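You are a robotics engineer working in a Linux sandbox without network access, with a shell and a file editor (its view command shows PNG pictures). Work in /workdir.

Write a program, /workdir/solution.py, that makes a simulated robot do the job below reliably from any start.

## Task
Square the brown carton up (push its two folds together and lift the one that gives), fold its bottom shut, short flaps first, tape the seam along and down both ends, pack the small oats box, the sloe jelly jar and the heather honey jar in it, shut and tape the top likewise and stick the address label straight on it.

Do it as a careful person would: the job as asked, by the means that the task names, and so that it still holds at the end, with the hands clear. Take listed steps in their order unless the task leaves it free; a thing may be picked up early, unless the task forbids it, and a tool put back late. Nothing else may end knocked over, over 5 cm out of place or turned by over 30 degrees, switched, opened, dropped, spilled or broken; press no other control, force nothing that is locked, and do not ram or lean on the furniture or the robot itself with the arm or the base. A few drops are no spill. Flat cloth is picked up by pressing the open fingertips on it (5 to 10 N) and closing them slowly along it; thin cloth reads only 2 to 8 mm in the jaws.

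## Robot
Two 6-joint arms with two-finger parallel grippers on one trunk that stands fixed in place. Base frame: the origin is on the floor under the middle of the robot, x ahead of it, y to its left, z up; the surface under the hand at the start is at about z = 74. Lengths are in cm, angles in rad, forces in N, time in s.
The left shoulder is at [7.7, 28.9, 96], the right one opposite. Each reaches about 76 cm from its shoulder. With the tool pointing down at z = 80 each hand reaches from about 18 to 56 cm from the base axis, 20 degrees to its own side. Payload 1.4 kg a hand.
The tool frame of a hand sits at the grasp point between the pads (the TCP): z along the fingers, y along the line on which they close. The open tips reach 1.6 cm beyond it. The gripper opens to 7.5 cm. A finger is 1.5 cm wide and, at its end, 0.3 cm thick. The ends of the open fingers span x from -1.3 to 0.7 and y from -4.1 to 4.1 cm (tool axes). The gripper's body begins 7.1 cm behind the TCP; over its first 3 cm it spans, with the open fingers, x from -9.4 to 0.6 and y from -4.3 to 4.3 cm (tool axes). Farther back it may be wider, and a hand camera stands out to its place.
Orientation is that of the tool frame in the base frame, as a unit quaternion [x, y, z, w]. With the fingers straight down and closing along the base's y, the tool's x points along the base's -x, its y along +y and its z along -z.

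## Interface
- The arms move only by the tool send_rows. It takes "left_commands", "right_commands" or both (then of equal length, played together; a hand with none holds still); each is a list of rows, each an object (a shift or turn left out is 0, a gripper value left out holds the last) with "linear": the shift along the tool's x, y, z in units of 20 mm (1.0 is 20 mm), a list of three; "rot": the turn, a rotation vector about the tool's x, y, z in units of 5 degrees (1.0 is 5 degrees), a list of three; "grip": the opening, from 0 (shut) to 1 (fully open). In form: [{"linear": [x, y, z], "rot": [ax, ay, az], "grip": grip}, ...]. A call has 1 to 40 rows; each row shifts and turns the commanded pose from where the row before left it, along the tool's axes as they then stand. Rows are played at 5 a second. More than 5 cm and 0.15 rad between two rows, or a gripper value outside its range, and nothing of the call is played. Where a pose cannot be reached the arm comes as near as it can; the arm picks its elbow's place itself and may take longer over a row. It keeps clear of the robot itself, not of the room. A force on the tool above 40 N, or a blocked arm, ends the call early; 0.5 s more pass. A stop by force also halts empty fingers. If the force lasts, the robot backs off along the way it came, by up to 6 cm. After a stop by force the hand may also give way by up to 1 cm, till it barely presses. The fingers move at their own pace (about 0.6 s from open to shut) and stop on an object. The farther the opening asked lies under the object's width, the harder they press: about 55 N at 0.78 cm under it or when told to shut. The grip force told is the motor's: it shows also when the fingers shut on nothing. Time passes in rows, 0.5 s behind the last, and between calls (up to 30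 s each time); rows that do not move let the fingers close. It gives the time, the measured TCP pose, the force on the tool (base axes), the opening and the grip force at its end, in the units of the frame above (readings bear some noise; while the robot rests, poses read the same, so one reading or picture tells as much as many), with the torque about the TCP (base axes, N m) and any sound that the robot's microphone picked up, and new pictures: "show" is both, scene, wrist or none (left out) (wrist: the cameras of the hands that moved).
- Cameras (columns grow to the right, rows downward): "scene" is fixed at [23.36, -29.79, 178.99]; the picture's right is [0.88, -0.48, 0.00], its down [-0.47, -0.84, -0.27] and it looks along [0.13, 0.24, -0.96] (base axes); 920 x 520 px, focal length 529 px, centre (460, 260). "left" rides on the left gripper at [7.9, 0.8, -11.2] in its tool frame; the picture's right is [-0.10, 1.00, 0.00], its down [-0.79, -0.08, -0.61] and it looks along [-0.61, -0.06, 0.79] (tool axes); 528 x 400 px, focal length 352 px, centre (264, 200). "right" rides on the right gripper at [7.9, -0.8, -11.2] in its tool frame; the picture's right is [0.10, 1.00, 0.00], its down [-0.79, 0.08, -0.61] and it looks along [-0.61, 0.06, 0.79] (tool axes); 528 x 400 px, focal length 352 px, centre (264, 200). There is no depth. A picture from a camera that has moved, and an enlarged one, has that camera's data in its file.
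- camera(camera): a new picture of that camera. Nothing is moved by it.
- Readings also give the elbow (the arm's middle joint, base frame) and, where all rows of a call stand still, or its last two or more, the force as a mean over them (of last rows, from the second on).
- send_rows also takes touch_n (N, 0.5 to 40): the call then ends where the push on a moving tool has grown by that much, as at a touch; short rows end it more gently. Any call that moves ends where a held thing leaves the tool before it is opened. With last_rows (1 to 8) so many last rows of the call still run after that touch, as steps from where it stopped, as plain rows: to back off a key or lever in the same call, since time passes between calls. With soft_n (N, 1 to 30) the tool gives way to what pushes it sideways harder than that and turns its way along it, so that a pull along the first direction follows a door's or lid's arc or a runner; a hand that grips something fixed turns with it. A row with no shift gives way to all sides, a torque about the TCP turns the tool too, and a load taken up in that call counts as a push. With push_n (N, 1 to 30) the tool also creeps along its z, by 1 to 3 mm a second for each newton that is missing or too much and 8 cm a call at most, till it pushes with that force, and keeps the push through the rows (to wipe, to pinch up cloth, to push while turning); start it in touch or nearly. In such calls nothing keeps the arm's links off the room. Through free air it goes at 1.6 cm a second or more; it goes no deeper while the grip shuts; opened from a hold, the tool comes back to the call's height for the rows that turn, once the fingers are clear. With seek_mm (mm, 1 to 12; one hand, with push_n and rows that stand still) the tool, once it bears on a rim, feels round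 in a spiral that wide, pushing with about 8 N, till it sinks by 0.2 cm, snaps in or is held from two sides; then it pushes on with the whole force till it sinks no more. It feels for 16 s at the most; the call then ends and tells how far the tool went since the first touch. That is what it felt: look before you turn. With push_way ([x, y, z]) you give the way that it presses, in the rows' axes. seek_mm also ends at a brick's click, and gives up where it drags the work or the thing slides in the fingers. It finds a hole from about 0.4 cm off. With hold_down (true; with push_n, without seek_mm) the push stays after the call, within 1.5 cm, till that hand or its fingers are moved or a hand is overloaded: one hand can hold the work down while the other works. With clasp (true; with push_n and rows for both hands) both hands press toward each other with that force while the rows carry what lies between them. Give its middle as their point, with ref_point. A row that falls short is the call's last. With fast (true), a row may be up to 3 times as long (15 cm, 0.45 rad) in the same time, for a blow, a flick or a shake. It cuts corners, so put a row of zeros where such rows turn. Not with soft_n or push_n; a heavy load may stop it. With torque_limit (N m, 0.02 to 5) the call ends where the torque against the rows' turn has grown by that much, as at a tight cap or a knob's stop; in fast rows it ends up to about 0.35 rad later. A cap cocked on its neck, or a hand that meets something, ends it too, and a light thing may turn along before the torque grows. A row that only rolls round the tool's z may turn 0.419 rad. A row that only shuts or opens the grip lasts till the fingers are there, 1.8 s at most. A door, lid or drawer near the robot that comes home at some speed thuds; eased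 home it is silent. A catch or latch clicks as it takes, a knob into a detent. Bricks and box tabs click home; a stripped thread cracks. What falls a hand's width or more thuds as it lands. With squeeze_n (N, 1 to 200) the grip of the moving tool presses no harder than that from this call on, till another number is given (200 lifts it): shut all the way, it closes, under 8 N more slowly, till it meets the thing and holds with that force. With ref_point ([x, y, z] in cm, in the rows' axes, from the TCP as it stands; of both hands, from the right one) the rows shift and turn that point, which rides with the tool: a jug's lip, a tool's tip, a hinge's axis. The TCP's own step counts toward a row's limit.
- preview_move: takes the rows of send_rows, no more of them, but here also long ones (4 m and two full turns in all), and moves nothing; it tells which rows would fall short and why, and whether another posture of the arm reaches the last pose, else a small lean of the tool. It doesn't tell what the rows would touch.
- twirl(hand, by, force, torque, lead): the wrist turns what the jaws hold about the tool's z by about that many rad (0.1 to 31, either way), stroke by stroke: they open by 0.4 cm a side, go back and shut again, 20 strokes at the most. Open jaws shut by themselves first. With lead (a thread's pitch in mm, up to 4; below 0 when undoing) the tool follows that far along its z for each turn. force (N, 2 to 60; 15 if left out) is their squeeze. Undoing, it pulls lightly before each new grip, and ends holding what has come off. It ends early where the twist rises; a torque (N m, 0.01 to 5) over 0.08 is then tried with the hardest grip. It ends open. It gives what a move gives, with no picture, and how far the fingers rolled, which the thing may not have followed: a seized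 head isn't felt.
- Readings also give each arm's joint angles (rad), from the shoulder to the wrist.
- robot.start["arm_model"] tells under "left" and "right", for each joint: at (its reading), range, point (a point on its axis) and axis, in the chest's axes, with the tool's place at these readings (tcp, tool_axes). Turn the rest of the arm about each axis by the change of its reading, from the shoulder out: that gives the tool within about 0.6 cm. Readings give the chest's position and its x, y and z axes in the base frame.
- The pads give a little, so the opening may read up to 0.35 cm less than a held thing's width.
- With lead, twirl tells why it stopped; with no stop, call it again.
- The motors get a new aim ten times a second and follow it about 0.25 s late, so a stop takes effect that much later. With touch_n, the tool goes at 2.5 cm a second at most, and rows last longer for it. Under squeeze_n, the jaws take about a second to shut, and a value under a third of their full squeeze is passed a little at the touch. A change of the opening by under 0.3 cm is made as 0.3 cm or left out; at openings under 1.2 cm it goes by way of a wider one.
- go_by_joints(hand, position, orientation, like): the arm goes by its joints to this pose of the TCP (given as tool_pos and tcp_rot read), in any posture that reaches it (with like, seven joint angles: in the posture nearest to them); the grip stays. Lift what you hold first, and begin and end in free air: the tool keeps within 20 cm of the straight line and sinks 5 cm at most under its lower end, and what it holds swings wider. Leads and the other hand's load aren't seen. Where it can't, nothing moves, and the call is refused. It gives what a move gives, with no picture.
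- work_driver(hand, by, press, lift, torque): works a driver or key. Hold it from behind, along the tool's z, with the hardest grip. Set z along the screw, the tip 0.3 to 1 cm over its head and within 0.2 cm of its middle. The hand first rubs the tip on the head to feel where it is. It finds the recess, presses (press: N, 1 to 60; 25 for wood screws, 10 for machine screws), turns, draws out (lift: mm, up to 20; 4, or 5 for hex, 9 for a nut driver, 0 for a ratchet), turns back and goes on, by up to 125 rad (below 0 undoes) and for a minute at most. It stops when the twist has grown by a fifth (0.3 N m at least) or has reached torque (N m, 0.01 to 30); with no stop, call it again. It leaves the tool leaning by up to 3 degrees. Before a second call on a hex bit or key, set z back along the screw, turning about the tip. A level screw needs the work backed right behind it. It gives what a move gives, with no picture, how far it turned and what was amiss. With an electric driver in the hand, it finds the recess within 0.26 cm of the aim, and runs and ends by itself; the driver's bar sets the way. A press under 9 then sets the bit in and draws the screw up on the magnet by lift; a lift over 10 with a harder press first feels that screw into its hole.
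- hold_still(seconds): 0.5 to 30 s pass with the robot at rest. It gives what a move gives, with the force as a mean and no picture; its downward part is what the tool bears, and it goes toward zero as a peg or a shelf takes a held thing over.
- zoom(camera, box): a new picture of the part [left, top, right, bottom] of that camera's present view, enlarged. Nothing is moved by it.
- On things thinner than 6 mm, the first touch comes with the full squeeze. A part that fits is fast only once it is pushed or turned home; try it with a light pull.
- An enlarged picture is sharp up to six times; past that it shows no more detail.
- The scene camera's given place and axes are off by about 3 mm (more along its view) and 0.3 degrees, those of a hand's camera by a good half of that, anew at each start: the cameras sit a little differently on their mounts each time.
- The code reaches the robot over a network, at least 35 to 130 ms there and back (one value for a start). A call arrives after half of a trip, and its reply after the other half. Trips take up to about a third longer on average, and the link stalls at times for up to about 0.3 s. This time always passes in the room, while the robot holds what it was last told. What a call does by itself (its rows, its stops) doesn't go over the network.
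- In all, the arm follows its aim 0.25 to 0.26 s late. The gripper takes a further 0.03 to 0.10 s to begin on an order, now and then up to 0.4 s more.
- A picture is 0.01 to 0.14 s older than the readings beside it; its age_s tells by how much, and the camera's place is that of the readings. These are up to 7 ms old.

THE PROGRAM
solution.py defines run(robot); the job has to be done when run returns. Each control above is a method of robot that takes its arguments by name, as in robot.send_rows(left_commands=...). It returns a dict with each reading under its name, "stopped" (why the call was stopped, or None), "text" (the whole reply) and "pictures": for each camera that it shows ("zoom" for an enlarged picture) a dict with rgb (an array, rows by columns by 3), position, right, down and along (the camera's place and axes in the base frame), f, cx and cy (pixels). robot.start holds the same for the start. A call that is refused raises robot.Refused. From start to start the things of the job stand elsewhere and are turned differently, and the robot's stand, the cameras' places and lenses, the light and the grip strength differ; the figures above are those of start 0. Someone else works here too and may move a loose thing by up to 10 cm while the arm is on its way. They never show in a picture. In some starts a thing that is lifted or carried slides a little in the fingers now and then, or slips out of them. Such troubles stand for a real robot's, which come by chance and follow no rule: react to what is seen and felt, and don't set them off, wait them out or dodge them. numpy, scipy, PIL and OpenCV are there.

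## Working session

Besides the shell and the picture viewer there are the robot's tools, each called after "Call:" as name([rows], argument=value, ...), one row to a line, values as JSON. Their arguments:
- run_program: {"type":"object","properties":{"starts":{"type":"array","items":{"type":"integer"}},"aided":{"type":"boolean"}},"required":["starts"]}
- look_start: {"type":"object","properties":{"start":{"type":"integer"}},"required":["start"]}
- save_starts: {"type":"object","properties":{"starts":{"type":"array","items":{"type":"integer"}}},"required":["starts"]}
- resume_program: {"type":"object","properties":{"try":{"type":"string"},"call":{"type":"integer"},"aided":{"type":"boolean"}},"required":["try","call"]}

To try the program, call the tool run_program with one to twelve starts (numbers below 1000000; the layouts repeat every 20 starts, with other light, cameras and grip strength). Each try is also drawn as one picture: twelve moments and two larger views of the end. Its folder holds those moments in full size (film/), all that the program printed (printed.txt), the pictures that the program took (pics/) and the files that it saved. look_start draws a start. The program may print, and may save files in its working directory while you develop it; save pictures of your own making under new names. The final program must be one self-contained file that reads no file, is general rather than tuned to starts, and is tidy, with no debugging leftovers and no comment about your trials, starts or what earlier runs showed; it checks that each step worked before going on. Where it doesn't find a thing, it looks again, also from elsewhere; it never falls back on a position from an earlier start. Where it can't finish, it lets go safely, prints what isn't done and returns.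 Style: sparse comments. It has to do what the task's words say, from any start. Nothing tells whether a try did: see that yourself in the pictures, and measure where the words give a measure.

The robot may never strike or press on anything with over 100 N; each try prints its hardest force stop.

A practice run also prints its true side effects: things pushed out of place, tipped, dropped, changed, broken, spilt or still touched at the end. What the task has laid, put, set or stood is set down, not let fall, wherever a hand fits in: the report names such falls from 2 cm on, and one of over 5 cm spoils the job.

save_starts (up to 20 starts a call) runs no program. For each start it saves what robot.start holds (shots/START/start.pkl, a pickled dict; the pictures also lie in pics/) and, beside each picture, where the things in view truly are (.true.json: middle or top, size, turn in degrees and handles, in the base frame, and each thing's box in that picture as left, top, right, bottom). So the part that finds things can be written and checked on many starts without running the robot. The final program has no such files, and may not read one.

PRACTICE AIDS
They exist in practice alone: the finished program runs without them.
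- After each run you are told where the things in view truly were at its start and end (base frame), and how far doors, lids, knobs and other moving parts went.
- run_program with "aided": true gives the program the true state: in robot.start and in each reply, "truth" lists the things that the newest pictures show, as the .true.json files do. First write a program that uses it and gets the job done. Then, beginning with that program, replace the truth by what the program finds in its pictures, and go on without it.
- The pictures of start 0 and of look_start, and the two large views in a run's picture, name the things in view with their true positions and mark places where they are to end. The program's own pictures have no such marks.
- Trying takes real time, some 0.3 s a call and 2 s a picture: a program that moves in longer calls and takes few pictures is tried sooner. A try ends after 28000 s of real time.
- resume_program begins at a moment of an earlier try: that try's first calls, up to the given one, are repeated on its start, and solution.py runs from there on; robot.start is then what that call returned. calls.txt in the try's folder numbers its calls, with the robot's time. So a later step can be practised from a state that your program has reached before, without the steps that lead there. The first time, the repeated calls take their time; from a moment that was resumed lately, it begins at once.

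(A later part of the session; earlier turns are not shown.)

```bash
cd /workdir/dev; wc -l *.py | tail -40; cat b.sh; cat s.sh; ls /workdir | head -40
```

```text
    15 mont.py
    23 o1.py
     5 o2.py
     5 o3.py
    38 off.py
    25 p1.py
     8 pt2.py
    27 ptools.py
    17 rel.py
     5 res.py
     2 resume.py
   154 rig.py
    38 s1.py
    19 s2.py
    28 s3.py
    23 s4.py
     7 s5.py
    32 s6.py
   101 s_carry.py
   300 s_flaps.py
   197 s_job.py
    82 s_label.py
   263 s_look.py
    13 s_main.py
   196 s_open.py
   113 s_pack.py
   172 s_tape.py
   243 see.py
    10 t1.py
    25 t2.py
    13 t3.py
    12 t4.py
     6 t5.py
    14 t6.py
    20 t7.py
    25 t8.py
    26 t9.py
    24 tools.py
    16 v1.py
  4045 total
# b.sh UNTIL [RUN CK]
cd /workdir/dev; [ -n "$2" ] && python3 res.py $2 $3
echo -e "\ndef run(robot):\n    global PEEK; PEEK=${PEEK:-False}; TRIES.update(${TRIES:+tries=$TRIES})\n    drive(robot, $1)" > main_dev.py
cat kin.py rig.py body.py job.py see.py s_look.py s_open.py s_flaps.py s_carry.py s_tape.py s_pack.py s_label.py s_job.py dbg.py $([ -n "$2" ] && echo resume.py) ${MAIN:-main_dev.py} > ../solution.py; python3 -m py_compile ../solution.py && echo built
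# s.sh RUN : troubles in all tries of a run
for d in /workdir/runs/$1*; do echo "## $(basename $d) $(grep -c . $d/log.txt) lines, last: $(grep '^-- ck' $d/log.txt | tail -1)"; awk '/^-- ck/{k=$3; n=0} /^==/{n++; if(n>1) print k": retry " $2 " " $NF} /AMISS|FAILED|! |wide search|thud/{print k":" $0}' $d/log.txt | tr -s ' ' | sed 's/the arm would meet the robot.s body/BODY/' | cut -c1-${W:-125} | head -${N:-8}; done
__pycache__
dev
pics
runs
shots
solution.py
start0
```

```bash
cd /workdir/dev; cat rig.py; cat job.py
```

```text
# ---------------------------------------------------------------- motion

DOWN = axes(-Z, x=-X)
OPENING = 7.5


class Failed(Exception):
    """The job can't be finished."""


class Amiss(Exception):
    """A step went wrong and may be tried anew."""


class Rig:
    """Keeps both arms' commanded poses and turns waypoints into rows."""

    def __init__(self, robot):
        self.robot, self.last = robot, robot.start
        SKEW.update(dict.fromkeys(SIDE, AS_READ))
        self.aim = {h: self.at(h) for h in SIDE}

    def reading(self, hand):
        return pose(self.last[hand + "_tool_pos"], Rotation.from_quat(self.last[hand + "_tcp_rot"]).as_matrix())

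    def at(self, hand):
        return as_true(hand, self.reading(hand))

    def force(self, hand):  #D
        return vec(*self.last[hand + "_contact_force"])  #D

    def miss(self, hand, goal):
        """The way from the fingertips to where they would be in this pose."""
        return apply(goal, TIP) - apply(self.at(hand), TIP)

    def width(self, hand):
        return self.last[hand + "_width"]

    def play(self, paths, grips=None, **options):
        """Plays one pose a row for each hand. Tells whether all were within reach."""
        n = max(len(p) for p in paths.values())
        paths = {h: [self.aim[h]] + [ease(h, T, spare=0.015) for T in list(p) + [p[-1]] * (n - len(p))] for h, p in paths.items()}
        paths = {h: [as_read(h, T) for T in p] for h, p in paths.items()}
        parts = [max(math.ceil(max(np.divide(gap(p[i], p[i + 1]), (4.95, 0.149))) + 1e-9) for p in paths.values()) for i in range(n)]
        source = [i for i, m in enumerate(parts) for _ in range(m)]
        paths = {h: p[:1] + [blend(p[i], p[i + 1], (k + 1) / m) for i, m in enumerate(parts) for k in range(m)] for h, p in paths.items()}
        n = len(source)
        for first in range(0, n, 40):
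            call = {}
            for h, path in paths.items():
                rows = []
                for i in range(first, min(first + 40, n)):
                    step = inv(path[i]) @ path[i + 1]
                    row = {"linear": (step[:3, 3] / 2).tolist(), "rot": (rotvec(step[:3, :3]) / rad(5)).tolist()}
                    if grips and grips.get(h) is not None:
                        g = grips[h][min(source[i], len(grips[h]) - 1)] if np.ndim(grips[h]) else grips[h]
                        row["grip"] = float(np.clip(g / OPENING, 0, 1))
                    rows.append(row)
                call[h + "_commands"] = rows
            self.last = self.robot.send_rows(**call, **options)
            stop = self.last["stopped"] or ("out of reach" if "out of reach" in self.last["text"] else None)
            for h, path in paths.items():
                part = path[first:first + 41]
                self.aim[h] = as_true(h, self.nearest(h, part) if stop else part[-1])
            if "commanded pose is now the measured one" in self.last["text"]:
                self.aim = {h: self.at(h) for h in SIDE}
            if stop: print('   ! stop', self.last['time'], str(stop)[:110], [l[:150] for l in self.last['text'].split('\n') if 'reach' in l or 'leant' in l][:1])  #D
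            if 'heard' in self.last['text']: print('   ~', [l for l in self.last['text'].split('\n') if 'heard' in l])  #D
            if self.last["stopped"]:
                raise Amiss(self.last["stopped"])
            if stop:
                return False
        return True

    def nearest(self, hand, path):
        here = self.reading(hand)
        fine = [blend(a, b, s) for a, b in zip(path, path[1:]) for s in np.linspace(0, 1, 11)]
        return min(fine, key=lambda T: gap(T, here)[0] + 5 * gap(T, here)[1])

    def move(self, left=None, right=None, speed=15.0, spin=0.6, grips=None, rest=0, **options):
        """Straight moves through waypoints; with both hands, their legs are played together."""
        ways = {h: [w] if np.ndim(w) == 2 else list(w) for h, w in (("left", left), ("right", right)) if w is not None}
        legs = max(len(w) for w in ways.values())
        paths, at = {h: [] for h in ways}, dict(self.aim)
        for k in range(legs):
            to = {h: w[min(k, len(w) - 1)] for h, w in ways.items()}
            n = max(max(gap(at[h], to[h])[0] / min(speed / 5, 4.9), gap(at[h], to[h])[1] / min(spin / 5, 0.147)) for h in ways)
            n = max(1, math.ceil(n - 1e-6))
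            for h in ways:
                paths[h] += [blend(at[h], to[h], (i + 1) / n) for i in range(n)]
            at.update(to)
        for h in paths:
            paths[h] += [paths[h][-1]] * rest
        return self.play(paths, grips, **options)

    def go(self, hand, way, grip=None, **options):
        return self.move(**{hand: way}, grips={hand: grip}, **options)

    def by_joints(self, hand, way, speed):
        """Rows that follow the joints' straight way through the waypoints."""
        qs = [np.clip(solve(hand, T)[0], LOW, HIGH) for T in way]
        fine = [blend(way[0], chain(hand, qs[0])[0], s) for s in np.linspace(0, 1, 21)]
        fine += [chain(hand, a + (b - a) * s)[0] for a, b in zip(qs, qs[1:]) for s in np.linspace(0, 1, 101)]
        path, at = [], way[0]
        for T, after in zip(fine, fine[1:]):
            d, a = gap(at, after)
            if d > speed / 5 or a > 0.14:
                path.append(T)
                at = T
        return path + [fine[-1]]

    def jaws(self, hand, opening, **options):
        return self.play({hand: [self.aim[hand]] * 2}, {hand: opening}, **options)

    def shift(self, hand, by, **options):
        return self.go(hand, pose(by) @ self.aim[hand], **options)

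    def settle(self, hand, goal, tries=2, within=0.2):
        """Takes up the lag of the soft joints."""
        for _ in range(tries):
            here = self.at(hand)
            d, a = gap(here, goal)
            if d < within and a < 0.02:
                break
            aim = self.aim[hand]
            self.go(hand, pose(aim[:3, 3] + goal[:3, 3] - here[:3, 3], goal[:3, :3] @ here[:3, :3].T @ aim[:3, :3]))

    def picture(self, camera, box=None):
        if box is None:
            return self.robot.camera(camera=camera)["pictures"][camera]
        return self.robot.zoom(camera=camera, box=[int(round(b)) for b in box])["pictures"]["zoom"]


def project(pic, p):
    d = np.asarray(p, float) - pic["position"]
    depth = d @ pic["along"]
    return np.stack([pic["cx"] + pic["f"] * (d @ pic["right"]) / depth, pic["cy"] + pic["f"] * (d @ pic["down"]) / depth], -1)


def ray(pic, uv):
    uv = np.asarray(uv, float)
    return (pic["along"] + (uv[..., :1] - pic["cx"]) / pic["f"] * pic["right"] + (uv[..., 1:] - pic["cy"]) / pic["f"] * pic["down"])


def on_level(pic, uv, z):
    d = ray(pic, uv)
    return pic["position"] + d * (z - pic["position"][2]) / d[..., 2:]


def mount(hand):
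    s = SIDE[hand]
    return vec(7.9, 0.8 * s, -11.2), axes(vec(-0.61, -0.06 * s, 0.79), x=vec(-0.10 * s, 1, 0))


# ---------------------------------------------------------------- getting about

OTHER = {"left": "right", "right": "left"}


def joint_path(hand, way, step=3.0):
    qs = [np.clip(solve(hand, T)[0], LOW, HIGH) for T in way]
    path = [chain(hand, qs[0])[0]]
    for a, b in zip(qs, qs[1:]):
        n = max(1, math.ceil(np.abs(b - a) @ (30, 30, 22, 14, 10, 7) / step))
        path += [chain(hand, a + (b - a) * (i + 1) / n)[0] for i in range(n)]
    return path


def backed(T, by, up=0.0):
    return pose(T[:3, 3] - by * T[:3, 2] + up * Z, T[:3, :3])


def pick(hand, variants, blocks, enough=2.0, **how):
    """Of (cost, poses, ...) variants, the one with the best of room and cost, after its room."""
    best = -99.0, -99.0, variants[0]
    for variant in sorted(variants, key=lambda v: v[0]):
        room = enough
        for T in variant[1]:
            if room - variant[0] <= best[0]:
                break
            room = min(room, margin(hand, T, blocks, **how))
        if room - variant[0] > best[0]:
            best = room - variant[0], room, variant
    return best[1:]


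class Mover(Rig):
    """Finds ways for the hands round what stands on the table."""

    def __init__(self, robot):
        super().__init__(robot)
        self.things, self.carton, self.held = {}, None, dict.fromkeys(SIDE)
        self.load, self.weight = {h: () for h in SIDE}, {h: () for h in SIDE}

    def around(self, *skip):
        return [b for name, parts in self.things.items() if name not in skip for b in parts]

    def cloud(self, hand, T=None):
        return balls(hand, self.at(hand) if T is None else T, self.width(hand), self.load[hand])

    def bearing(self, hand, T, *loads):
        return pushing(hand, T, *self.weight[hand], *loads) if self.weight[hand] or loads else T

    def route(self, hand, goal, opening, other):
        start, blocks = self.at(hand), self.around() + (self.carton.blocks() if self.carton else [])
        room = lambda T: margin(hand, T, blocks, opening, self.load[hand], other=other)
        ends = room(start), room(goal)

        def lack(way, worst):
            most = -9.0
            for T in joint_path(hand, [start] + way)[1:-1]:
                far = [gap(T, E)[0] + 6 * gap(T, E)[1] for E in (start, goal)]
                most = max(most, min(2.0, *(e - 0.3 + 0.25 * d for e, d in zip(ends, far))) - room(T))
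                if most >= worst:
                    break
            return most

        def ways():
            yield [goal]
            off = lambda T, back, up: ease(hand, backed(T, back, up), spare=0.1)
            steps = (3, 3), (0, 6), (7, 0), (6, 8), (0, 14), (8, 18)
            for one, two in sorted(((p, q) for p in steps for q in steps), key=lambda pq: sum(pq[0] + pq[1])):
                yield [off(start, *one), off(goal, *two), goal]
            luck = np.random.default_rng(0)
            for _ in range(120):
                q = (solve(hand, start)[0] + solve(hand, goal)[0]) / 2 + luck.normal(0, 0.4, 6) - vec(0.1, 0.3, 0, 0, 0, 0)
                one, two = (steps[i] for i in luck.integers(0, 4, 2))
                yield [off(start, *one), chain(hand, np.clip(q, LOW + 0.15, HIGH - 0.15))[0], off(goal, *two), goal]
        best = 99.0, None
        for way in ways():
            short = lack(way, best[0])
            if short < best[0]:
                best = short, way
            if short <= 0:
                break
        return best

    def travel(self, left=None, right=None, grips=None, speed=24.0, tries=2, **options):
        """Takes one hand or both through free air."""
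        goals = {h: T for h, T in (("left", left), ("right", right)) if T is not None}
        grips = grips or {}
        wide = {h: max(self.width(h), grips.get(h) or 0) for h in goals}
        plans = []
        for order in [list(goals), list(goals)[::-1]][:len(goals)]:
            at, plan = {h: self.at(h) for h in SIDE}, {}
            for h in order:
                plan[h] = self.route(h, goals[h], wide[h], self.cloud(OTHER[h], at[OTHER[h]]))
                at[h] = goals[h]
            plans.append((max(short for short, _ in plan.values()), {h: way for h, (_, way) in plan.items()}))
            if plans[-1][0] <= 0:
                break
        short, ways = min(plans, key=lambda p: p[0])
        if short > 0: print('   ! tight way', round(short,1), *[(h,min((why(h,T,self.around()+(self.carton.blocks() if self.carton else []),wide[h],self.load[h],other=self.cloud(OTHER[h])) for T in joint_path(h,[self.at(h)]+w)),key=lambda t:float(t.split(':')[1]))) for h,w in ways.items()])  #D
        paths = {h: self.by_joints(h, [self.at(h)] + way, speed) for h, way in ways.items()}
        together = len(paths) == 2 and all(
            between(*(self.cloud(h, p[min(i, len(p) - 1)]) for h, p in paths.items())) > 1.5 for i in range(max(map(len, paths.values()))))
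        for part in [paths] if together else [{h: p} for h, p in paths.items()]:
            if not self.play({h: [self.bearing(h, T) for T in p] for h, p in part.items()}, grips, **options):
                if tries == 1:
                    raise Amiss("a way was out of reach")
                return self.travel(left, right, grips, speed, tries - 1, **options)

    def rise(self, by=6.0, hands=SIDE):
        self.move(**{h: self.bearing(h, ease(h, backed(self.at(h), 0, by))) for h in hands}, speed=10)
```

```bash
cd /workdir/dev; cat s_open.py
```

```text
# ---------------------------------------------------------------- squaring the carton up

FACING, STILTS, UPRIGHT = rad(-77), 12.6, 5.45
NOTCHES = 0.87, 1.0, 0.75
SHUT = dict.fromkeys(SIDE, 0)


def folds(flat):
    e, n = level(flat.a)
    front = flat.wall("front")[0] * [1, 1, 0] + TABLE * Z
    return front - LONG * e, front + (LONG + 2 * SHORT) * e, e, n


def swung(P, e, angle):
    """The right hand's pose once the fold that it pushes at P has swung up to this angle."""
    rise = lambda a: (2 * SHORT - min(1.5, (a - 2) / 40)) * (e * math.cos(rad(a)) + Z * math.sin(rad(a)))
    return tip(apply(P, TIP) + rise(angle) - rise(2), turn(np.cross(Z, e), rad(min(angle / 4, 12))) @ P[:3, :3])


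def opening_hands(flat, blocks, edge):
    """The room and the first pose of each hand, whose fingertips have to rest on the table."""
    A, C, e, n = folds(flat)
    lefts, rights = [], []
    for aside, s, lean in itertools.product((0, -3.3, 3.3), (-1, 1), (0.5, 0.36)):
        cost = abs(aside) / 8 + 2 * (0.5 - lean)
        L, R = (tip(p + aside * n + 0.5 * Z, axes(k * lean * e - Z, x=s * n)) for p, k in ((A - 2 * e, 1), (C + 2.5 * e, -1)))
        lefts.append((cost + max(0, edge + 2 - apply(L, TIP)[0]), [L, pose(1.5 * e) @ L, backed(L, 0, 6)]))
        rights.append((cost + max(0, edge + 2 - apply(R, TIP)[0]), [R, pose(-2.5 * e) @ swung(R, e, 55), pose(-2.5 * e) @ swung(R, e, 108)]))
    found = pick("left", lefts, blocks, 3.5, opening=0.5), pick("right", rights, blocks, 3.5, opening=1.5)
    return min(room - cost for room, (cost, _) in found), *(way[0] for _, (_, way) in found)


def best_place(carton, needs, effort):
    """Of the places to lay the carton, the one where the least of these measures of room is greatest."""
    here, angle, yaw = carton.wall("front")[0][:2], carton.angle, azimuth(carton.a)
    places = [(0.0, *here, yaw)]
    for x, y, k in itertools.product(np.arange(28, 58, 2.5), np.arange(-32.5, 1, 2.5), np.radians(np.arange(-108, -53, 9))):
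        places.append((effort + math.dist(here, (x, y)) / 30 + abs(wrap(k - yaw)), x, y, k))
    best = -99.0, carton
    for cost, x, y, k in sorted(places):
        room, place = 2.1, lying((x, y), k, angle) if cost else carton
        if room - cost <= best[0]:
            break
        for need in needs:
            if room - cost > best[0]:
                room = min(room, (found := need(place)), 1.05 + 0.3 * found)
        if room - cost > best[0]:
            best = room - cost, place
    print('   place', round(best[0], 1), best[1].wall('front')[0][:2], round(deg(azimuth(best[1].a))), best[1] is carton)  #D
    return best[1]


def laid(carton):
    return on_table((*carton.wall("front")[0][:2], azimuth(carton.a)))


def raising(carton, goal, tilt, roll, slant):
    """Poses and openings of the right hand as it takes the upper flap and stands the carton up on its far end."""
    a, n = level(carton.a)
    edge = carton.wall("back")[0] + (HINGE["back"] + FLAP) * carton.u + BOARD / 2 * Z + 1 * a
    length, high = HINGE["back"] + FLAP + STILTS, edge[2] - TABLE
    start = edge + length * n - high * Z
    end = goal.wall("front")[0] * [1, 1, 0] + TABLE * Z + (start - carton.wall("front")[0]) @ a * goal.a
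    spin, peak = wrap(azimuth(goal.a) - azimuth(a)), deg(math.atan2(length - 4, high))

    def grasp(s, up, pitch, opening, deep=4.0, off=0.0, lift=0.0):
        a, n = level(turn(Z, s * spin) @ carton.a)
        up, pitch = rad(up), rad(pitch)
        at = start + s * (end - start) + (high * math.sin(up) - length * math.cos(up)) * n + (length * math.sin(up) + high * math.cos(up) + lift) * Z
        z, over = n * math.cos(pitch) - Z * math.sin(pitch), n * math.sin(pitch) + Z * math.cos(pitch)
        return tip(at + deep * z + (opening / 2 - off) * over, axes(z - math.tan(rad(slant)) * a, y=roll * over))
    openings = [min(OPENING, 4 * math.tan(rad(tilt * k)) + 0.9) for k in (1, 0.75, 0.5, 0.25, 0)]
    reach = [grasp(0, 0, tilt, OPENING, deep, 2.3) for deep in (-2.5, 1)]
    scoop = [grasp(0, tilt * k / 4, tilt, w) for k, w in enumerate(openings)]
    peak = max(peak, tilt + 2)
    lift = [grasp(0.1, peak, peak, 0, lift=1), grasp(1, peak, peak, 0, lift=1), grasp(1, peak + 4, peak + 2, 0, lift=-0.5),
            grasp(1, 76, 70, 0, lift=-0.5), grasp(1, 90, 80, 0, lift=-0.3)]
    return reach, scoop, lift


def raising_hand(carton, goal, blocks):
    variants = []
    for tilt, roll, slant in itertools.product((45, 55), (1, -1), (0, 20, -20)):
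        plan = raising(carton, goal, tilt, roll, slant)
        variants.append(((tilt - 45) / 30 + abs(slant) / 60, plan[0] + plan[1][::4] + plan[2][:2], plan))
    return pick("right", variants, blocks, opening=6.0)


class Opener(Seer):
    def fixed(self):
        return self.around(*GOODS)

    def site(self, x, y):
        """The nearest place where the carton has room to stand and turn."""
        grid = sorted(itertools.product(np.arange(self.edge + 8.5, 52, 0.5), np.arange(-30, 1, 0.5)), key=lambda p: math.dist(p, (x, y)))
        return vec(*next((p for p in grid if clearance(vec((*p, TABLE + 6, 15.5), (*p, TABLE + 20, 15.5)), self.fixed()) > 0), grid[0]))

    def lying_room(self, place, blocks):
        return min(clearance(place.cloud(), blocks), place.wall("front")[0][0] - self.edge - 6)

    def flat_spot(self, blocks, effort=1.1):
        """Where the flat carton leaves the hands room to open it."""
        return best_place(self.carton, [lambda c: self.lying_room(c, blocks) + 0.5, lambda c: opening_hands(c, blocks, self.edge)[0]], effort)

    def raising_spot(self, tube, hands):
        """Where to these hands can take the opened carton, so that it can be stood up."""
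        blocks, goal = self.around(), standing(self.bench, FACING, STILTS, tube.angle)
        carrying = lambda c: min(margin(h, laid(c) @ inv(laid(tube)) @ T, blocks) for h, way in hands.items() for T in way)
        return best_place(tube, [lambda c: self.lying_room(c, blocks), carrying, lambda c: raising_hand(c, goal, blocks)[0]], 0.6)

    def slide(self, hand, way, press):
        """Fingertips pressed on a thing draw it along."""
        pull = 0.4 * press * (way[-1] - way[0])[:3, 3] / max(2, gap(way[0], way[-1])[0])
        self.go(hand, [backed(way[0], 0, 1), pushing(hand, way[0], -press * Z)], speed=4)
        show(self, 'pressed', (hand,))  #D
        self.go(hand, [pushing(hand, T, pull - press * Z) for T in way], speed=7)
        show(self, 'slid', (hand,))  #D
        self.shift(hand, np.clip(self.miss(hand, way[-1]), -2, 2) * [1, 1, 0], speed=7)
        self.go(hand, [pushing(hand, self.at(hand), -2 * Z), ease(hand, backed(self.at(hand), 0, 5))], speed=8)

    def drag(self, goal):
        start, end = laid(self.carton), laid(goal)
        places = [blend(start, pose(1.3 * unit(end[:3, 3] - start[:3, 3] + 1e-6)) @ end, s) for s in np.linspace(0, 1, 5)]
        variants = [(math.hypot(along - 7.5, aside) / 6 + abs(tilt) / 60, [T @ tip((along, aside, 1), turn(Z, rad(k)) @ turn(Y, rad(tilt)) @ DOWN) for T in places])
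                    for along in (7.5, 4, 11) for aside in (0, -3.5, 3.5) for k in range(0, 360, 45) for tilt in (0, 15, -15, -30, -42)]
        room, (_, way) = pick("right", variants, self.around(), enough=4, opening=OPENING)
        print('   drag', round(room, 1), way[0][:3,2].round(2), goal.wall('front')[0][:2], round(deg(azimuth(goal.a))))  #D
        self.park("left")
        self.approach(right=backed(way[0], 0, 4), grips={"right": OPENING})
        self.slide("right", way, 8)
        self.carton = goal
        self.park()
        self.look(loose=3.0, bend=0.01)

    def push_open(self, notch):
        """On each hand one fingertip rests on the table, which sets the other one's corner at the height of the notch in its fold.
        Both push, and the right one lifts."""
        A, C, e, n = folds(self.carton)
        _, L, R = opening_hands(self.carton, self.around(), self.edge)
        gauge = lambda T, height: height / abs(T[2, 1]) - 0.65
        self.approach(left=backed(L, 0, 5), right=backed(R, 0, 5), grips={"left": gauge(L, 0.35), "right": gauge(R, notch)}, squeeze_n=200)
        self.move(left=[backed(L, 0, 0.8), pushing("left", backed(L, 0, -0.3), -4 * Z)], right=[backed(R, 0, 0.8), pushing("right", backed(R, 0, -0.3), -4 * Z)], speed=4)
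        along = lambda hand: apply(self.at(hand), TIP) @ e
        span = lambda: along("right") - along("left")
        L, R = (pose(way * e + (self.at(h)[2, 3] - T[2, 3]) * Z) @ T for h, T, way in (("left", L, 1.5), ("right", R, -2.2)))
        show(self, 'table')  #D
        for force in (3, 7):
            self.move(left=pushing("left", L, force * e - (3 + force) * Z), right=pushing("right", R, -force * e - 4 * Z), speed=5)
            L, R = (pose((along(h) - apply(T, TIP) @ e) * e) @ T for h, T in (("left", L), ("right", R)))
            print('   touch', round(span(), 1), apply(self.at('right'), TIP), apply(self.at('left'), TIP))  #D
        before = span()

        def press(steps, moves=None):
            line = lambda a: unit(2 * LONG * e + 2 * SHORT * (e * math.cos(rad(a)) + Z * math.sin(rad(a))))
            steps = list(zip(steps, moves or [np.eye(4)] * len(steps)))
            self.move(left=[pushing("left", D @ L, D[:3, :3] @ (F * e - (F - 1 if F < 5 else 4 + 0.6 * F) * Z)) for (a, F), D in steps], speed=7,
                      right=[pushing("right", D @ swung(R, e, a), -F * D[:3, :3] @ line(a)) for (a, F), D in steps])
            print('   open', round(before - span(), 1), apply(self.at('right'), TIP), apply(self.at('left'), TIP))  #D
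        press([(0, 11), (4, 14), (10, 21), (18, 14), (28, 9), (42, 6)])
        tube, moved = lying(apply(L, TIP) + (LONG + 0.5) * e + ((A - apply(L, TIP)) @ n) * n, azimuth(e), rad(42)), np.eye(4)
        if 1.2 < before - span() < 8 and self.at("right")[2, 3] > R[2, 3] + 5:
            press([(68, 4), (90, 3), (108, 3)])
            goal = self.raising_spot(tube, {"left": [L, backed(L, 3, 3)], "right": [swung(R, e, 108)]})
            moves = [blend(laid(tube), laid(goal), s) @ inv(laid(tube)) for s in np.linspace(0, 1, 6)]
            if goal is not tube:
                press([(105, 3.2)] * 6, moves)
            tube, moved = goal, moves[-1]
        P, e = self.at("right"), tube.a
        self.move(left=[moved @ backed(L, 1, 1.5), moved @ backed(L, 3, 5)], right=[ease("right", pose(d * e + up * Z) @ P) for d, up in ((7, 2.5), (15, 3))], speed=10)
        self.carton = tube
        self.park()
        self.look(*(lying(tube.wall("front")[0], azimuth(e), rad(a)) for a in (42, 20, 2, 65)), loose=3.0, shear=0.2, bend=0.02)

    def stand_up(self, goal):
        """The jaws close lightly while the flap turns into line with them, or the carton would slide away."""
        before = self.carton
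        room, (_, _, (reach, scoop, lift)) = raising_hand(before, goal, self.around())
        print('   stand room', round(room, 1))  #D
        self.approach(right=reach[0], grips={"right": OPENING})
        self.go("right", [reach[1], scoop[0]], speed=8)
        if PEEK: self.peek()  #D
        self.jaws("right", 0, squeeze_n=6)
        self.go("right", scoop[1:], speed=5)
        self.jaws("right", 0, squeeze_n=25)
        show(self, 'pinch', ('right',))  #D
        self.maybe = [goal, before]
        self.go("right", [ease("right", T) for T in lift], speed=8)
        self.carton = goal
        self.let_go("right", opening=5)
        self.park("right")

    def let_go(self, *hands, opening=3.0):
        self.play({h: [self.at(h)] * 2 for h in hands}, dict.fromkeys(hands, opening))
        self.move(**{h: ease(h, backed(self.aim[h], 4.5)) for h in hands}, speed=10)
```

```bash
cd /workdir/dev; cat s_flaps.py
```

```text
# ---------------------------------------------------------------- folding an end shut

CREASE = {"left": 34, "right": 34, "front": 54, "back": 54}
LONG_FLAPS = "front", "back"
HOLD = 19
ACROSS = {"left": "right", "right": "left", "front": "back", "back": "front"}


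def touching(p, R, push):
    """Tool pose whose shut fingertips just meet a surface at p, pushing along `push`."""
    k = R.T @ unit(push)
    return tip(p, R, vec(-0.3 + 0.9 * np.clip(3 * k[0], -1, 1), 0.3 * np.clip(3 * k[1], -1, 1), 1.6))


def leaning(carton, hand, tilt):
    """Fingers down, camera toward the robot, and the hand leant to its own side."""
    return axes(-Z + math.tan(rad(tilt)) * SIDE[hand] * carton.a, x=-carton.b)


def on_flap(carton, name, along, r, angle, off=0.0):
    """A place on the flap's outer face and the way to push there."""
    middle, way, inward, _ = carton.wall(name)
    f = rad(angle)
    push = inward * math.cos(f) - carton.u * math.sin(f)
    return middle + HINGE[name] * carton.u + along * way + r * (carton.u * math.cos(f) + inward * math.sin(f)) - (BOARD + off) * push, push


def raking(carton, hand, last, blocks, other=None):
    """The start, and the poses, ways to push and forces, of fingertips that fold a short flap in to this angle."""
    inward, name, variants = carton.wall(hand)[2], hand + " flap", []
    arc = (42, 6.2), (62, 5.9), (80, 5.5), (100, 5.1), (min(last, 128), 4.7), (last, 4.4)
    flaps = [block(*carton.but(**{hand: rad(a)}).panels()[name]) for a, _ in arc]
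    for tilt, lean, roll in itertools.product((-2, 6, 14, 22), (-8, 0, 8, 18), (-60, -30, 0, 30, 60)):
        R = turn(carton.a, rad(lean)) @ leaning(carton, hand, tilt) @ turn(Z, rad(roll))
        way = [touching(p, turn(np.cross(Z, inward), rad(max(0, a - 135) / 3)) @ R, push) for a, r in arc for p, push in [on_flap(carton, hand, -4.5, r, a)]]
        cramped = max(0, -min(clearance(balls(hand, way[k])[TIPS:], [flaps[k]]) for k in (0, 2, 5)))
        start = touching(on_flap(carton, hand, -4.5, 4.8, 0, 2.0)[0], R, inward)
        variants.append((cramped + abs(tilt - 6) / 80 + abs(lean) / 80 + abs(roll) / 100, way + [start]))
    room, (cost, (*way, start)) = pick(hand, variants, blocks + carton.blocks(name), other=other)
    print('   rake', hand, round(room, 1), round(cost, 1))  #D
    while clearance(balls(hand, start)[:-LINKS], [block(*carton.panels()[name])]) < 1.5:
        start = pose(-0.5 * inward) @ start
    return start, [(T, on_flap(carton, hand, 0, r, max(30, a - 12))[1], CREASE[hand] * min(1.25, 0.6 + a / 200) / r) for T, (a, r) in zip(way, arc)]


def pinching(carton, name, along, tilt, roll, deep=3.4):
    middle, way, inward, _ = carton.wall(name)
    p = middle + (HINGE[name] + FLAP - deep) * carton.u + along * way - BOARD / 2 * inward
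    return tip(p, axes(-carton.u + math.tan(rad(tilt)) * way, x=roll * way))


def shearing_hands(now, spot, blocks):
    upright = standing(now.o, azimuth(now.a), STILTS, now.angle)
    states = [upright.but(blend(upright.T, spot.T, s), a) for s, a in ((0, now.angle), (0.5, rad(65)), (1, rad(90)), (1, rad(120)), (1, rad(148)))]
    rooms, holds = [], {}
    for h, name, places in (("left", "front", (-8.8, -7.5, -6)), ("right", "right", (0, -2, 2))):
        variants = []
        for tilt, roll, along in itertools.product((12, 24, 36, 44), (1, -1), places):
            way = [pinching(c, name, along, tilt, roll) for c in states]
            cramped = max(0, 1.0 + 0.1 - margin(h, way[0], upright.blocks(name + " flap", name), 4.5))
            if holds:
                cramped += max(0, 1 - between(balls("left", holds["left"][-1]), balls(h, way[-1])))
            variants.append((abs(tilt - 24) / 60 + abs(along - places[0]) / 10 + cramped, way))
        room, (cost, holds[h]) = pick(h, variants, blocks)
        rooms.append(room - cost)
    return rooms + [min(between(balls("left", A), balls("right", B)) for A, B in zip(*holds.values()))], holds


# Flap angle, distance from the crease, share of the hand's lean, force and its angle.
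PLOUGH = (22, 5.8, 0, 5.5, 42), (42, 6.5, 0, 7.5, 42), (58, 6.7, 0.1, 8.5, 45), (74, 6.4, 0.4, 10, 58), (90, 5.9, 0.8, 12, 76), (91, 4.5, 1, 15, 86)
# Flap angle, the hand's lean, its opening, distance from the crease and force.
HOOK = ((30, 30, BOARD, 4.6, 0), (50, 48, BOARD, 4.6, 2), (48, 28, 2.8, 5.9, 6.5), (61, 18, 3.4, 6.1, 8.5), (74, 8, 4.0, 6.0, 10.5), (86, -3, 4.5, 5.7, 12.5),
        (91, -3, 4.5, 5.2, 19))


def astride(carton, name, along, tilt, roll, angle, lean, opening, r):
    """Tool pose with the outer fingertip on a flap and the inner one beyond its edge."""
    _, way, inward, _ = carton.wall(name)
    up, across = (carton.u * math.cos(rad(a)) + inward * math.sin(rad(a)) for a in (lean, lean + 90))
    return tip(on_flap(carton, name, along, r, angle)[0] + opening / 2 * across, axes(math.tan(rad(tilt)) * way - up, x=roll * way))


def back_hand(carton, blocks, deep):
    variants, flap = [], carton.blocks("back", "right flap")
    for tilt, roll, along, lean in itertools.product((-33, -22, -10, 0, 12), (1, -1), (5.7,) if deep else (3, 5), (0,) if deep else (0, 10, 20)):
        steps = (deg(carton.flaps['back']), lean, BOARD, 4.6), (0, 0, 4.0, -0.2) if deep else (lean, lean, BOARD, 4.6), *(step[:4] for step in HOOK)
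        way = [astride(carton, "back", along + 2 * (roll > 0 and not deep), tilt, roll, *step) for step in steps]
        cramped = deep * max(0, -clearance(balls("right", way[1], 4.0)[2 * len(FINGER):], flap))
        variants.append((abs(tilt + 22) / 60 + lean / 25 + along / 20 + 2 * cramped, way[1:], way))
    return pick("right", variants, blocks, opening=3.0)


def front_hand(carton, blocks, other):
    sweep = [block(*carton.but(back=rad(a)).panels()["back flap"]) for a in (25, 45, 65)]
    variants = []
    for along, tilt, (first, last), roll in itertools.product((-3, -5, -7), (33, 42), ((0, 35), (8, 35), (0, 45), (0, 25)), (0, -20)):
        at = lambda s: turn(carton.a, rad(first + s * (last - first))) @ leaning(carton, "left", tilt) @ turn(Z, -s * rad(roll))
        way = [touching(p, at(s), push) for a, r, s, *_ in PLOUGH for p, push in [on_flap(carton, "front", along, r, a)]]
        start = touching(on_flap(carton, "front", along, 5.8, deg(carton.flaps["front"]), 3.2)[0], at(0), carton.b)
        cramped = max(0, 0.8 - clearance(balls("left", way[-1]), sweep))
        variants.append((cramped + abs(along) / 15 + tilt / 60 + first / 15 + last / 100, [start] + way))
    return pick("left", variants, blocks, other=other)


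def flaring_hand(carton, hand, name, along, most, blocks, other):
    """A fingertip bends the flap outward from within."""
    _, way, inward, _ = carton.wall(name)
    variants = []
    for tilt, lean, roll in itertools.product((0, 15, -15, 30, -30, 42, -42), (0, 10, -10, 22), (1, -1)):
        R = axes(math.tan(rad(tilt)) * way - math.tan(rad(lean)) * inward - Z, x=roll * way)
        steps = []
        for angle, r, off in ((0, 5.6, 2.5), (most / 3, 5.6, 0), (2 * most / 3, 5.4, 0), (most, 5.2, 0)):
            p, push = on_flap(carton, name, along, r, angle, -BOARD - off)
            steps.append((touching(p, R, -push), -push * (0 if off else (0.45 - angle / 110) * CREASE[name] / r)))
        variants.append((abs(tilt) / 60 + abs(lean) / 40, [T for T, _ in steps] + [backed(steps[0][0], 0, 3)], steps))
    return pick(hand, variants, blocks + carton.blocks(name + " flap", name), other=other)


class Folder(Opener):
    def flare(self):
        """Bends the short flaps outward, to make room for the hand."""
        ways = {h: flaring_hand(self.carton, h, h, -2.5, -55, self.around(), None)[1][2] for h in SIDE}
        self.approach(**{h: ease(h, backed(way[0][0], 0, 4)) for h, way in ways.items()}, grips=SHUT)
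        self.move(**{h: [pushing(h, T, force) for T, force in way] for h, way in ways.items()}, speed=8)
        self.move(**{h: [way[1][0], ease(h, backed(way[0][0], 0, 4))] for h, way in ways.items()}, speed=10)

    def spread(self):
        """Bends the long flaps outward, or the short ones would catch on them."""
        carton = self.carton
        room, (_, _, way) = flaring_hand(carton, "right", "back", 5, -25, self.around(), None)
        self.pinch("left", "front", np.vstack([balls("right", T) for T, _ in way]))
        held = self.at("left")
        hinge = carton.wall("front")[0] + HINGE["front"] * carton.u
        bent = lambda angle: ease("left", pose(hinge, turn(carton.a, rad(angle))) @ pose(-hinge) @ held)
        self.travel(right=ease("right", backed(way[0][0], 0, 4)), grips={"right": 0})
        self.move(right=[pushing("right", T, force) for T, force in way], speed=8,
                  left=[pushing("left", bent(7 * k), -force * [1, 1, 0] - 2 * Z) for k, (_, force) in enumerate(way)])
        self.move(right=[way[1][0], ease("right", backed(way[0][0], 0, 4))], left=bent(7), speed=10)
        self.let_go("left")
        self.park()

    def shear(self, spot):
        """Both hands work the creases past square, so that the carton stays square."""
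        room, holds = shearing_hands(self.carton, spot, self.around())
        print('   shear', np.round(room, 1))  #D
        self.approach(**{h: ease(h, backed(way[0], 4.5)) for h, way in holds.items()}, grips={"left": 4.5, "right": 4.5})
        self.move(**{h: way[0] for h, way in holds.items()}, speed=8)
        self.move(**{h: way[0] for h, way in holds.items()}, rest=2, grips=SHUT, squeeze_n=25)
        up = lambda T: backed(T, 0, 0.8)
        self.move(**{h: [up(T) for T in way] for h, way in holds.items()}, speed=10)
        self.move(**{h: [up(way[3]), up(way[2]), way[2]] for h, way in holds.items()}, speed=10)
        self.carton = spot
        self.let_go("left", "right")

    def pinch(self, hand, name, other):
        """Takes hold of the front flap or of the hand's short one, clear of the balls that the other hand will sweep."""
        carton = self.carton
        way, places = (SIDE[hand], (-8, -9, -6.5, -5)) if name == "front" else (1, (-4.2,))
        variants = [(abs(tilt - 25) / 60 + abs(along - places[0]) / 8, [pinching(carton, name, way * along, way * tilt, roll)])
                    for tilt in (0, 10, 20, 32, 44) for roll in ((1, -1) if name == "front" else (-1,)) for along in places]
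        room, (_, (T,)) = pick(hand, variants, self.around() + carton.blocks(name, name + " flap"), opening=4.5, other=other)
        print('   pinch', name, round(room,1))  #D
        self.approach(**{hand: ease(hand, backed(T, 4.5))}, grips={hand: 4.5})
        self.go(hand, T, speed=8)
        self.jaws(hand, 0, squeeze_n=25)
        if not 0.12 < self.width(hand) < 0.8: print('   ! pinch width', self.width(hand))  #D

    def rake(self, most, holder=None):
        """Folds short flaps in to these angles, past level so that they stay down. Tells which of them went along.
        The holder takes the first push in line, at the flap across; after that the folded flap keeps the carton square."""
        carton, ways, swept = self.carton, {}, None
        for hand, last in most.items():
            ways[hand] = raking(carton, hand, last, self.around(), swept)
            swept = np.vstack([balls(hand, T) for T, _, _ in ways[hand][1]])
        if holder:
            self.pinch(holder, holder if carton.flaps[holder] < rad(12) else "front", swept)
        held = holder and self.at(holder)
        self.approach(**{h: ease(h, way[0]) for h, way in ways.items()}, grips=dict.fromkeys(ways, 0))
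        moved = self.carton.T @ inv(carton.T)
        aside = {h: self.miss(h, moved @ way[0]) @ carton.b for h, way in ways.items()}
        more, brace, drift = dict.fromkeys(ways, -0.6), np.zeros(3), np.zeros(3)
        goal = lambda h, k: pose(drift + aside[h] * carton.b) @ moved @ ways[h][1][k][0]
        self.move(**{h: ease(h, pose(aside[h] * carton.b) @ moved @ way[0]) for h, way in ways.items()})
        if PEEK: self.peek()  #D
        for k in range(6):
            push = {h: way[1][k][1] for h, way in ways.items()}
            for _ in range(3):
                force = {h: (way[1][k][2] + more[h]) * push[h] for h, way in ways.items()}
                aims = {h: pushing(h, goal(h, k), force[h]) for h in ways}
                if holder:
                    aims[holder] = pushing(holder, held, brace - sum(force.values()) * [1, 1, 0] - 2 * Z)
                self.move(**aims, speed=10)
                if holder:
                    drift = -self.miss(holder, held) * [1, 1, 0]
                lag = {h: self.miss(h, goal(h, k)) @ push[h] for h in ways}
                aside = {h: np.clip(0.5 * (aside[h] + self.miss(h, goal(h, k)) @ carton.b), -1, 1) for h in ways}
                print('   lag', k, *[round(v, 1) for v in (*lag.values(), *aside.values())], drift[:2].round(1))  #D
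                if PEEK and _ == 0: self.peek()  #D
                more, brace = {h: np.clip(more[h] + (1.5 if lag[h] > 0 else 0.5) * lag[h], -2, 4) for h in ways}, 0.6 * brace - drift
                if max(lag.values()) < 0.8:
                    break
            if max(lag.values()) > (1.7 if k < 3 else 2.5):
                break
        back = {h: [goal(h, i) for i in range(min(k, 4), 0, -1)] or [ways[h][0]] for h in ways}
        self.move(**{h: way + [ease(h, backed(way[-1], 0, 4))] for h, way in back.items()}, **{holder: held} if holder else {}, speed=15)
        done = [h for h in most if k == 5 and -2.8 < lag[h] < 1.5]
        self.carton = self.carton.but(**{h: rad(min(88, 0.6 * (most[h] - 11))) for h in done})
        if holder:
            self.let_go(holder)
        return done

    def fold_long(self):
        """The right hand stands astride the back flap and keeps the short flap under it down;
        the left ploughs the front flap down with its sloped side and keeps it there."""
        carton, fixed = self.carton, self.around()
        deep = carton.flaps["right"] < rad(84)
        room, (_, _, back) = back_hand(carton, fixed, deep)
        print('   back', round(room, 1))  #D
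        room, (_, front) = front_hand(carton, fixed, np.vstack([balls("right", T, 4 if deep else 3) for T in back[1:]]))
        print('   front', round(room, 1))  #D
        self.travel(left=ease("left", pose(-3 * carton.a - carton.b) @ front[0]), grips={"left": 0})
        self.travel(right=ease("right", backed(back[0], 4.5)), grips={"right": 4.5})
        self.go("right", back[0], speed=8)
        down = -(9 if deep else 2) * Z
        if deep:
            self.go("right", [blend(back[0], back[1], 0.4), pushing("right", back[1], down)], grip=4.0, speed=6)
        else:
            self.go("right", back[1], grip=0, rest=3, squeeze_n=25)
        self.go("left", ease("left", front[0]), speed=10)
        held, more, drift = self.at("right"), 0.0, np.zeros(3)
        k = min(3, sum(rad(a) < carton.flaps["front"] for a, *_ in PLOUGH))
        while k < len(PLOUGH):
            a, r, _, force, way = PLOUGH[k]
            push = on_flap(carton, "front", 0, r, way)[1]
            self.move(left=pushing("left", pose(drift) @ front[k + 1], (force + more) * push), speed=8,
                      right=pushing("right", back[1], down - drift - (force + more) * push * [1, 1, 0]))
            drift = -self.miss("right", held) * [1, 1, 0]
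            lag, slid = np.array([push, np.cross(carton.a, push)]) @ self.miss("left", pose(drift) @ front[k + 1])
            print('   plough', a, round(lag, 1), round(slid, 1), drift[:2].round(1), round(more, 1))  #D
            if PEEK: self.peek()  #D
            k, more = (k + 1, more) if max(lag, slid) < 1.5 else (max(0, k - 1), more + 1.5)
            if more > 5:
                raise Amiss("the front flap does not go down")
        if deep:
            self.go("right", back[0], speed=8)
            self.jaws("right", 0, squeeze_n=25)
            if PEEK: self.peek(); print('      miss', self.miss('right', back[0]), self.force('right'), self.width('right'))  #D
        held, more, drift = self.at("left"), 0.0, np.zeros(3)
        for T, (a, _, opening, r, force) in zip(back[2:], HOOK):
            push, pinched = on_flap(carton, "back", 0, r, a - 8)[1], opening < 1
            if not pinched and self.width("right") < 1:
                self.jaws("right", opening)
            for _ in range(3):
                self.move(left=pushing("left", front[-1], -15 * Z - drift - 0.5 * (force + more) * push * [1, 1, 0]), speed=8,
                          right=pushing("right", pose(drift) @ T, min(19, force + more) * push), grips={"right": 0 if pinched else opening})
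                drift = -self.miss("left", held) * [1, 1, 0]
                lag = self.miss("right", pose(drift) @ T) @ push
                print('   hook', a, round(lag, 1), self.miss("right", pose(drift) @ T).round(1), drift[:2].round(1), round(more, 1))  #D
                if PEEK: self.peek()  #D
                if pinched or a > 80 or lag < 0.6:
                    break
                more = min(5, more + 1.5 * lag)
        if abs(self.miss("right", pose(drift) @ T) @ carton.b) > 2.2:
            raise Amiss("the back flap does not go down")
        self.carton = carton.but(**dict.fromkeys(HINGE, math.pi / 2))

    def hold_shut(self):
        """The left hand's open fingers press both long flaps down."""
        carton = self.carton
        variants = [(abs(tilt - 30) / 40, [astride(carton, "front", -6, tilt, -1, 90, 0, 5.0, 5.0)]) for tilt in (20, 30, 40)]
        room, (_, (shut,)) = pick("left", variants, self.around(), opening=5.0, other=self.cloud("right"))
        print('   hold', round(room, 1))  #D
        ridge = FLAP * max(0, *(math.cos(carton.flaps[name]) for name in LONG_FLAPS))
        self.travel(left=ease("left", backed(shut, 0, 3 + ridge)), grips={"left": 5.0 + ridge / 2})
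        self.go("left", backed(shut, 0, 0.5), speed=8)
        self.go("left", pushing("left", shut, -HOLD * Z), grip=5.0, speed=8)
        self.carton, self.pressing = carton.but(**dict.fromkeys(HINGE, math.pi / 2)), shut
        print('   held shut', self.miss('left', shut))  #D
        if PEEK: self.peek()  #D
        if abs(self.miss("left", shut) @ carton.b) > 1.7:
            raise Amiss("the long flaps are not held down")

    def stands_up(self, name):
        """Whether the latest views show card where this flap would stand out from the shut carton."""
        c = self.carton
        hull = boxes([(frame, size + 1.6) for frame, size in c.panels().values()])
        for angle in (0, 15, 30):
            points, found = np.array([on_flap(c, name, along, r, angle)[0] for along in range(-9, 10, 2) for r in (4.5, 6.5)]), []
            for view in self.views:
                uv = project(view.pic, points)
                found += [*view.read("brown", uv)[view.clear(uv, (points - view.eye) @ view.pic["along"]) & (view.cast(uv, *hull)[1] < 0)]]
            print('   stands', name, angle, len(found), round(np.mean(found or [0]), 2))  #D
            if len(found) > 5 and np.mean(found) > 0.75:
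                return True
        return False

    def lift_off(self, hand):
        self.go(hand, [pushing(hand, self.at(hand), -3 * Z), ease(hand, backed(self.at(hand), 0, 4))], speed=10)
```

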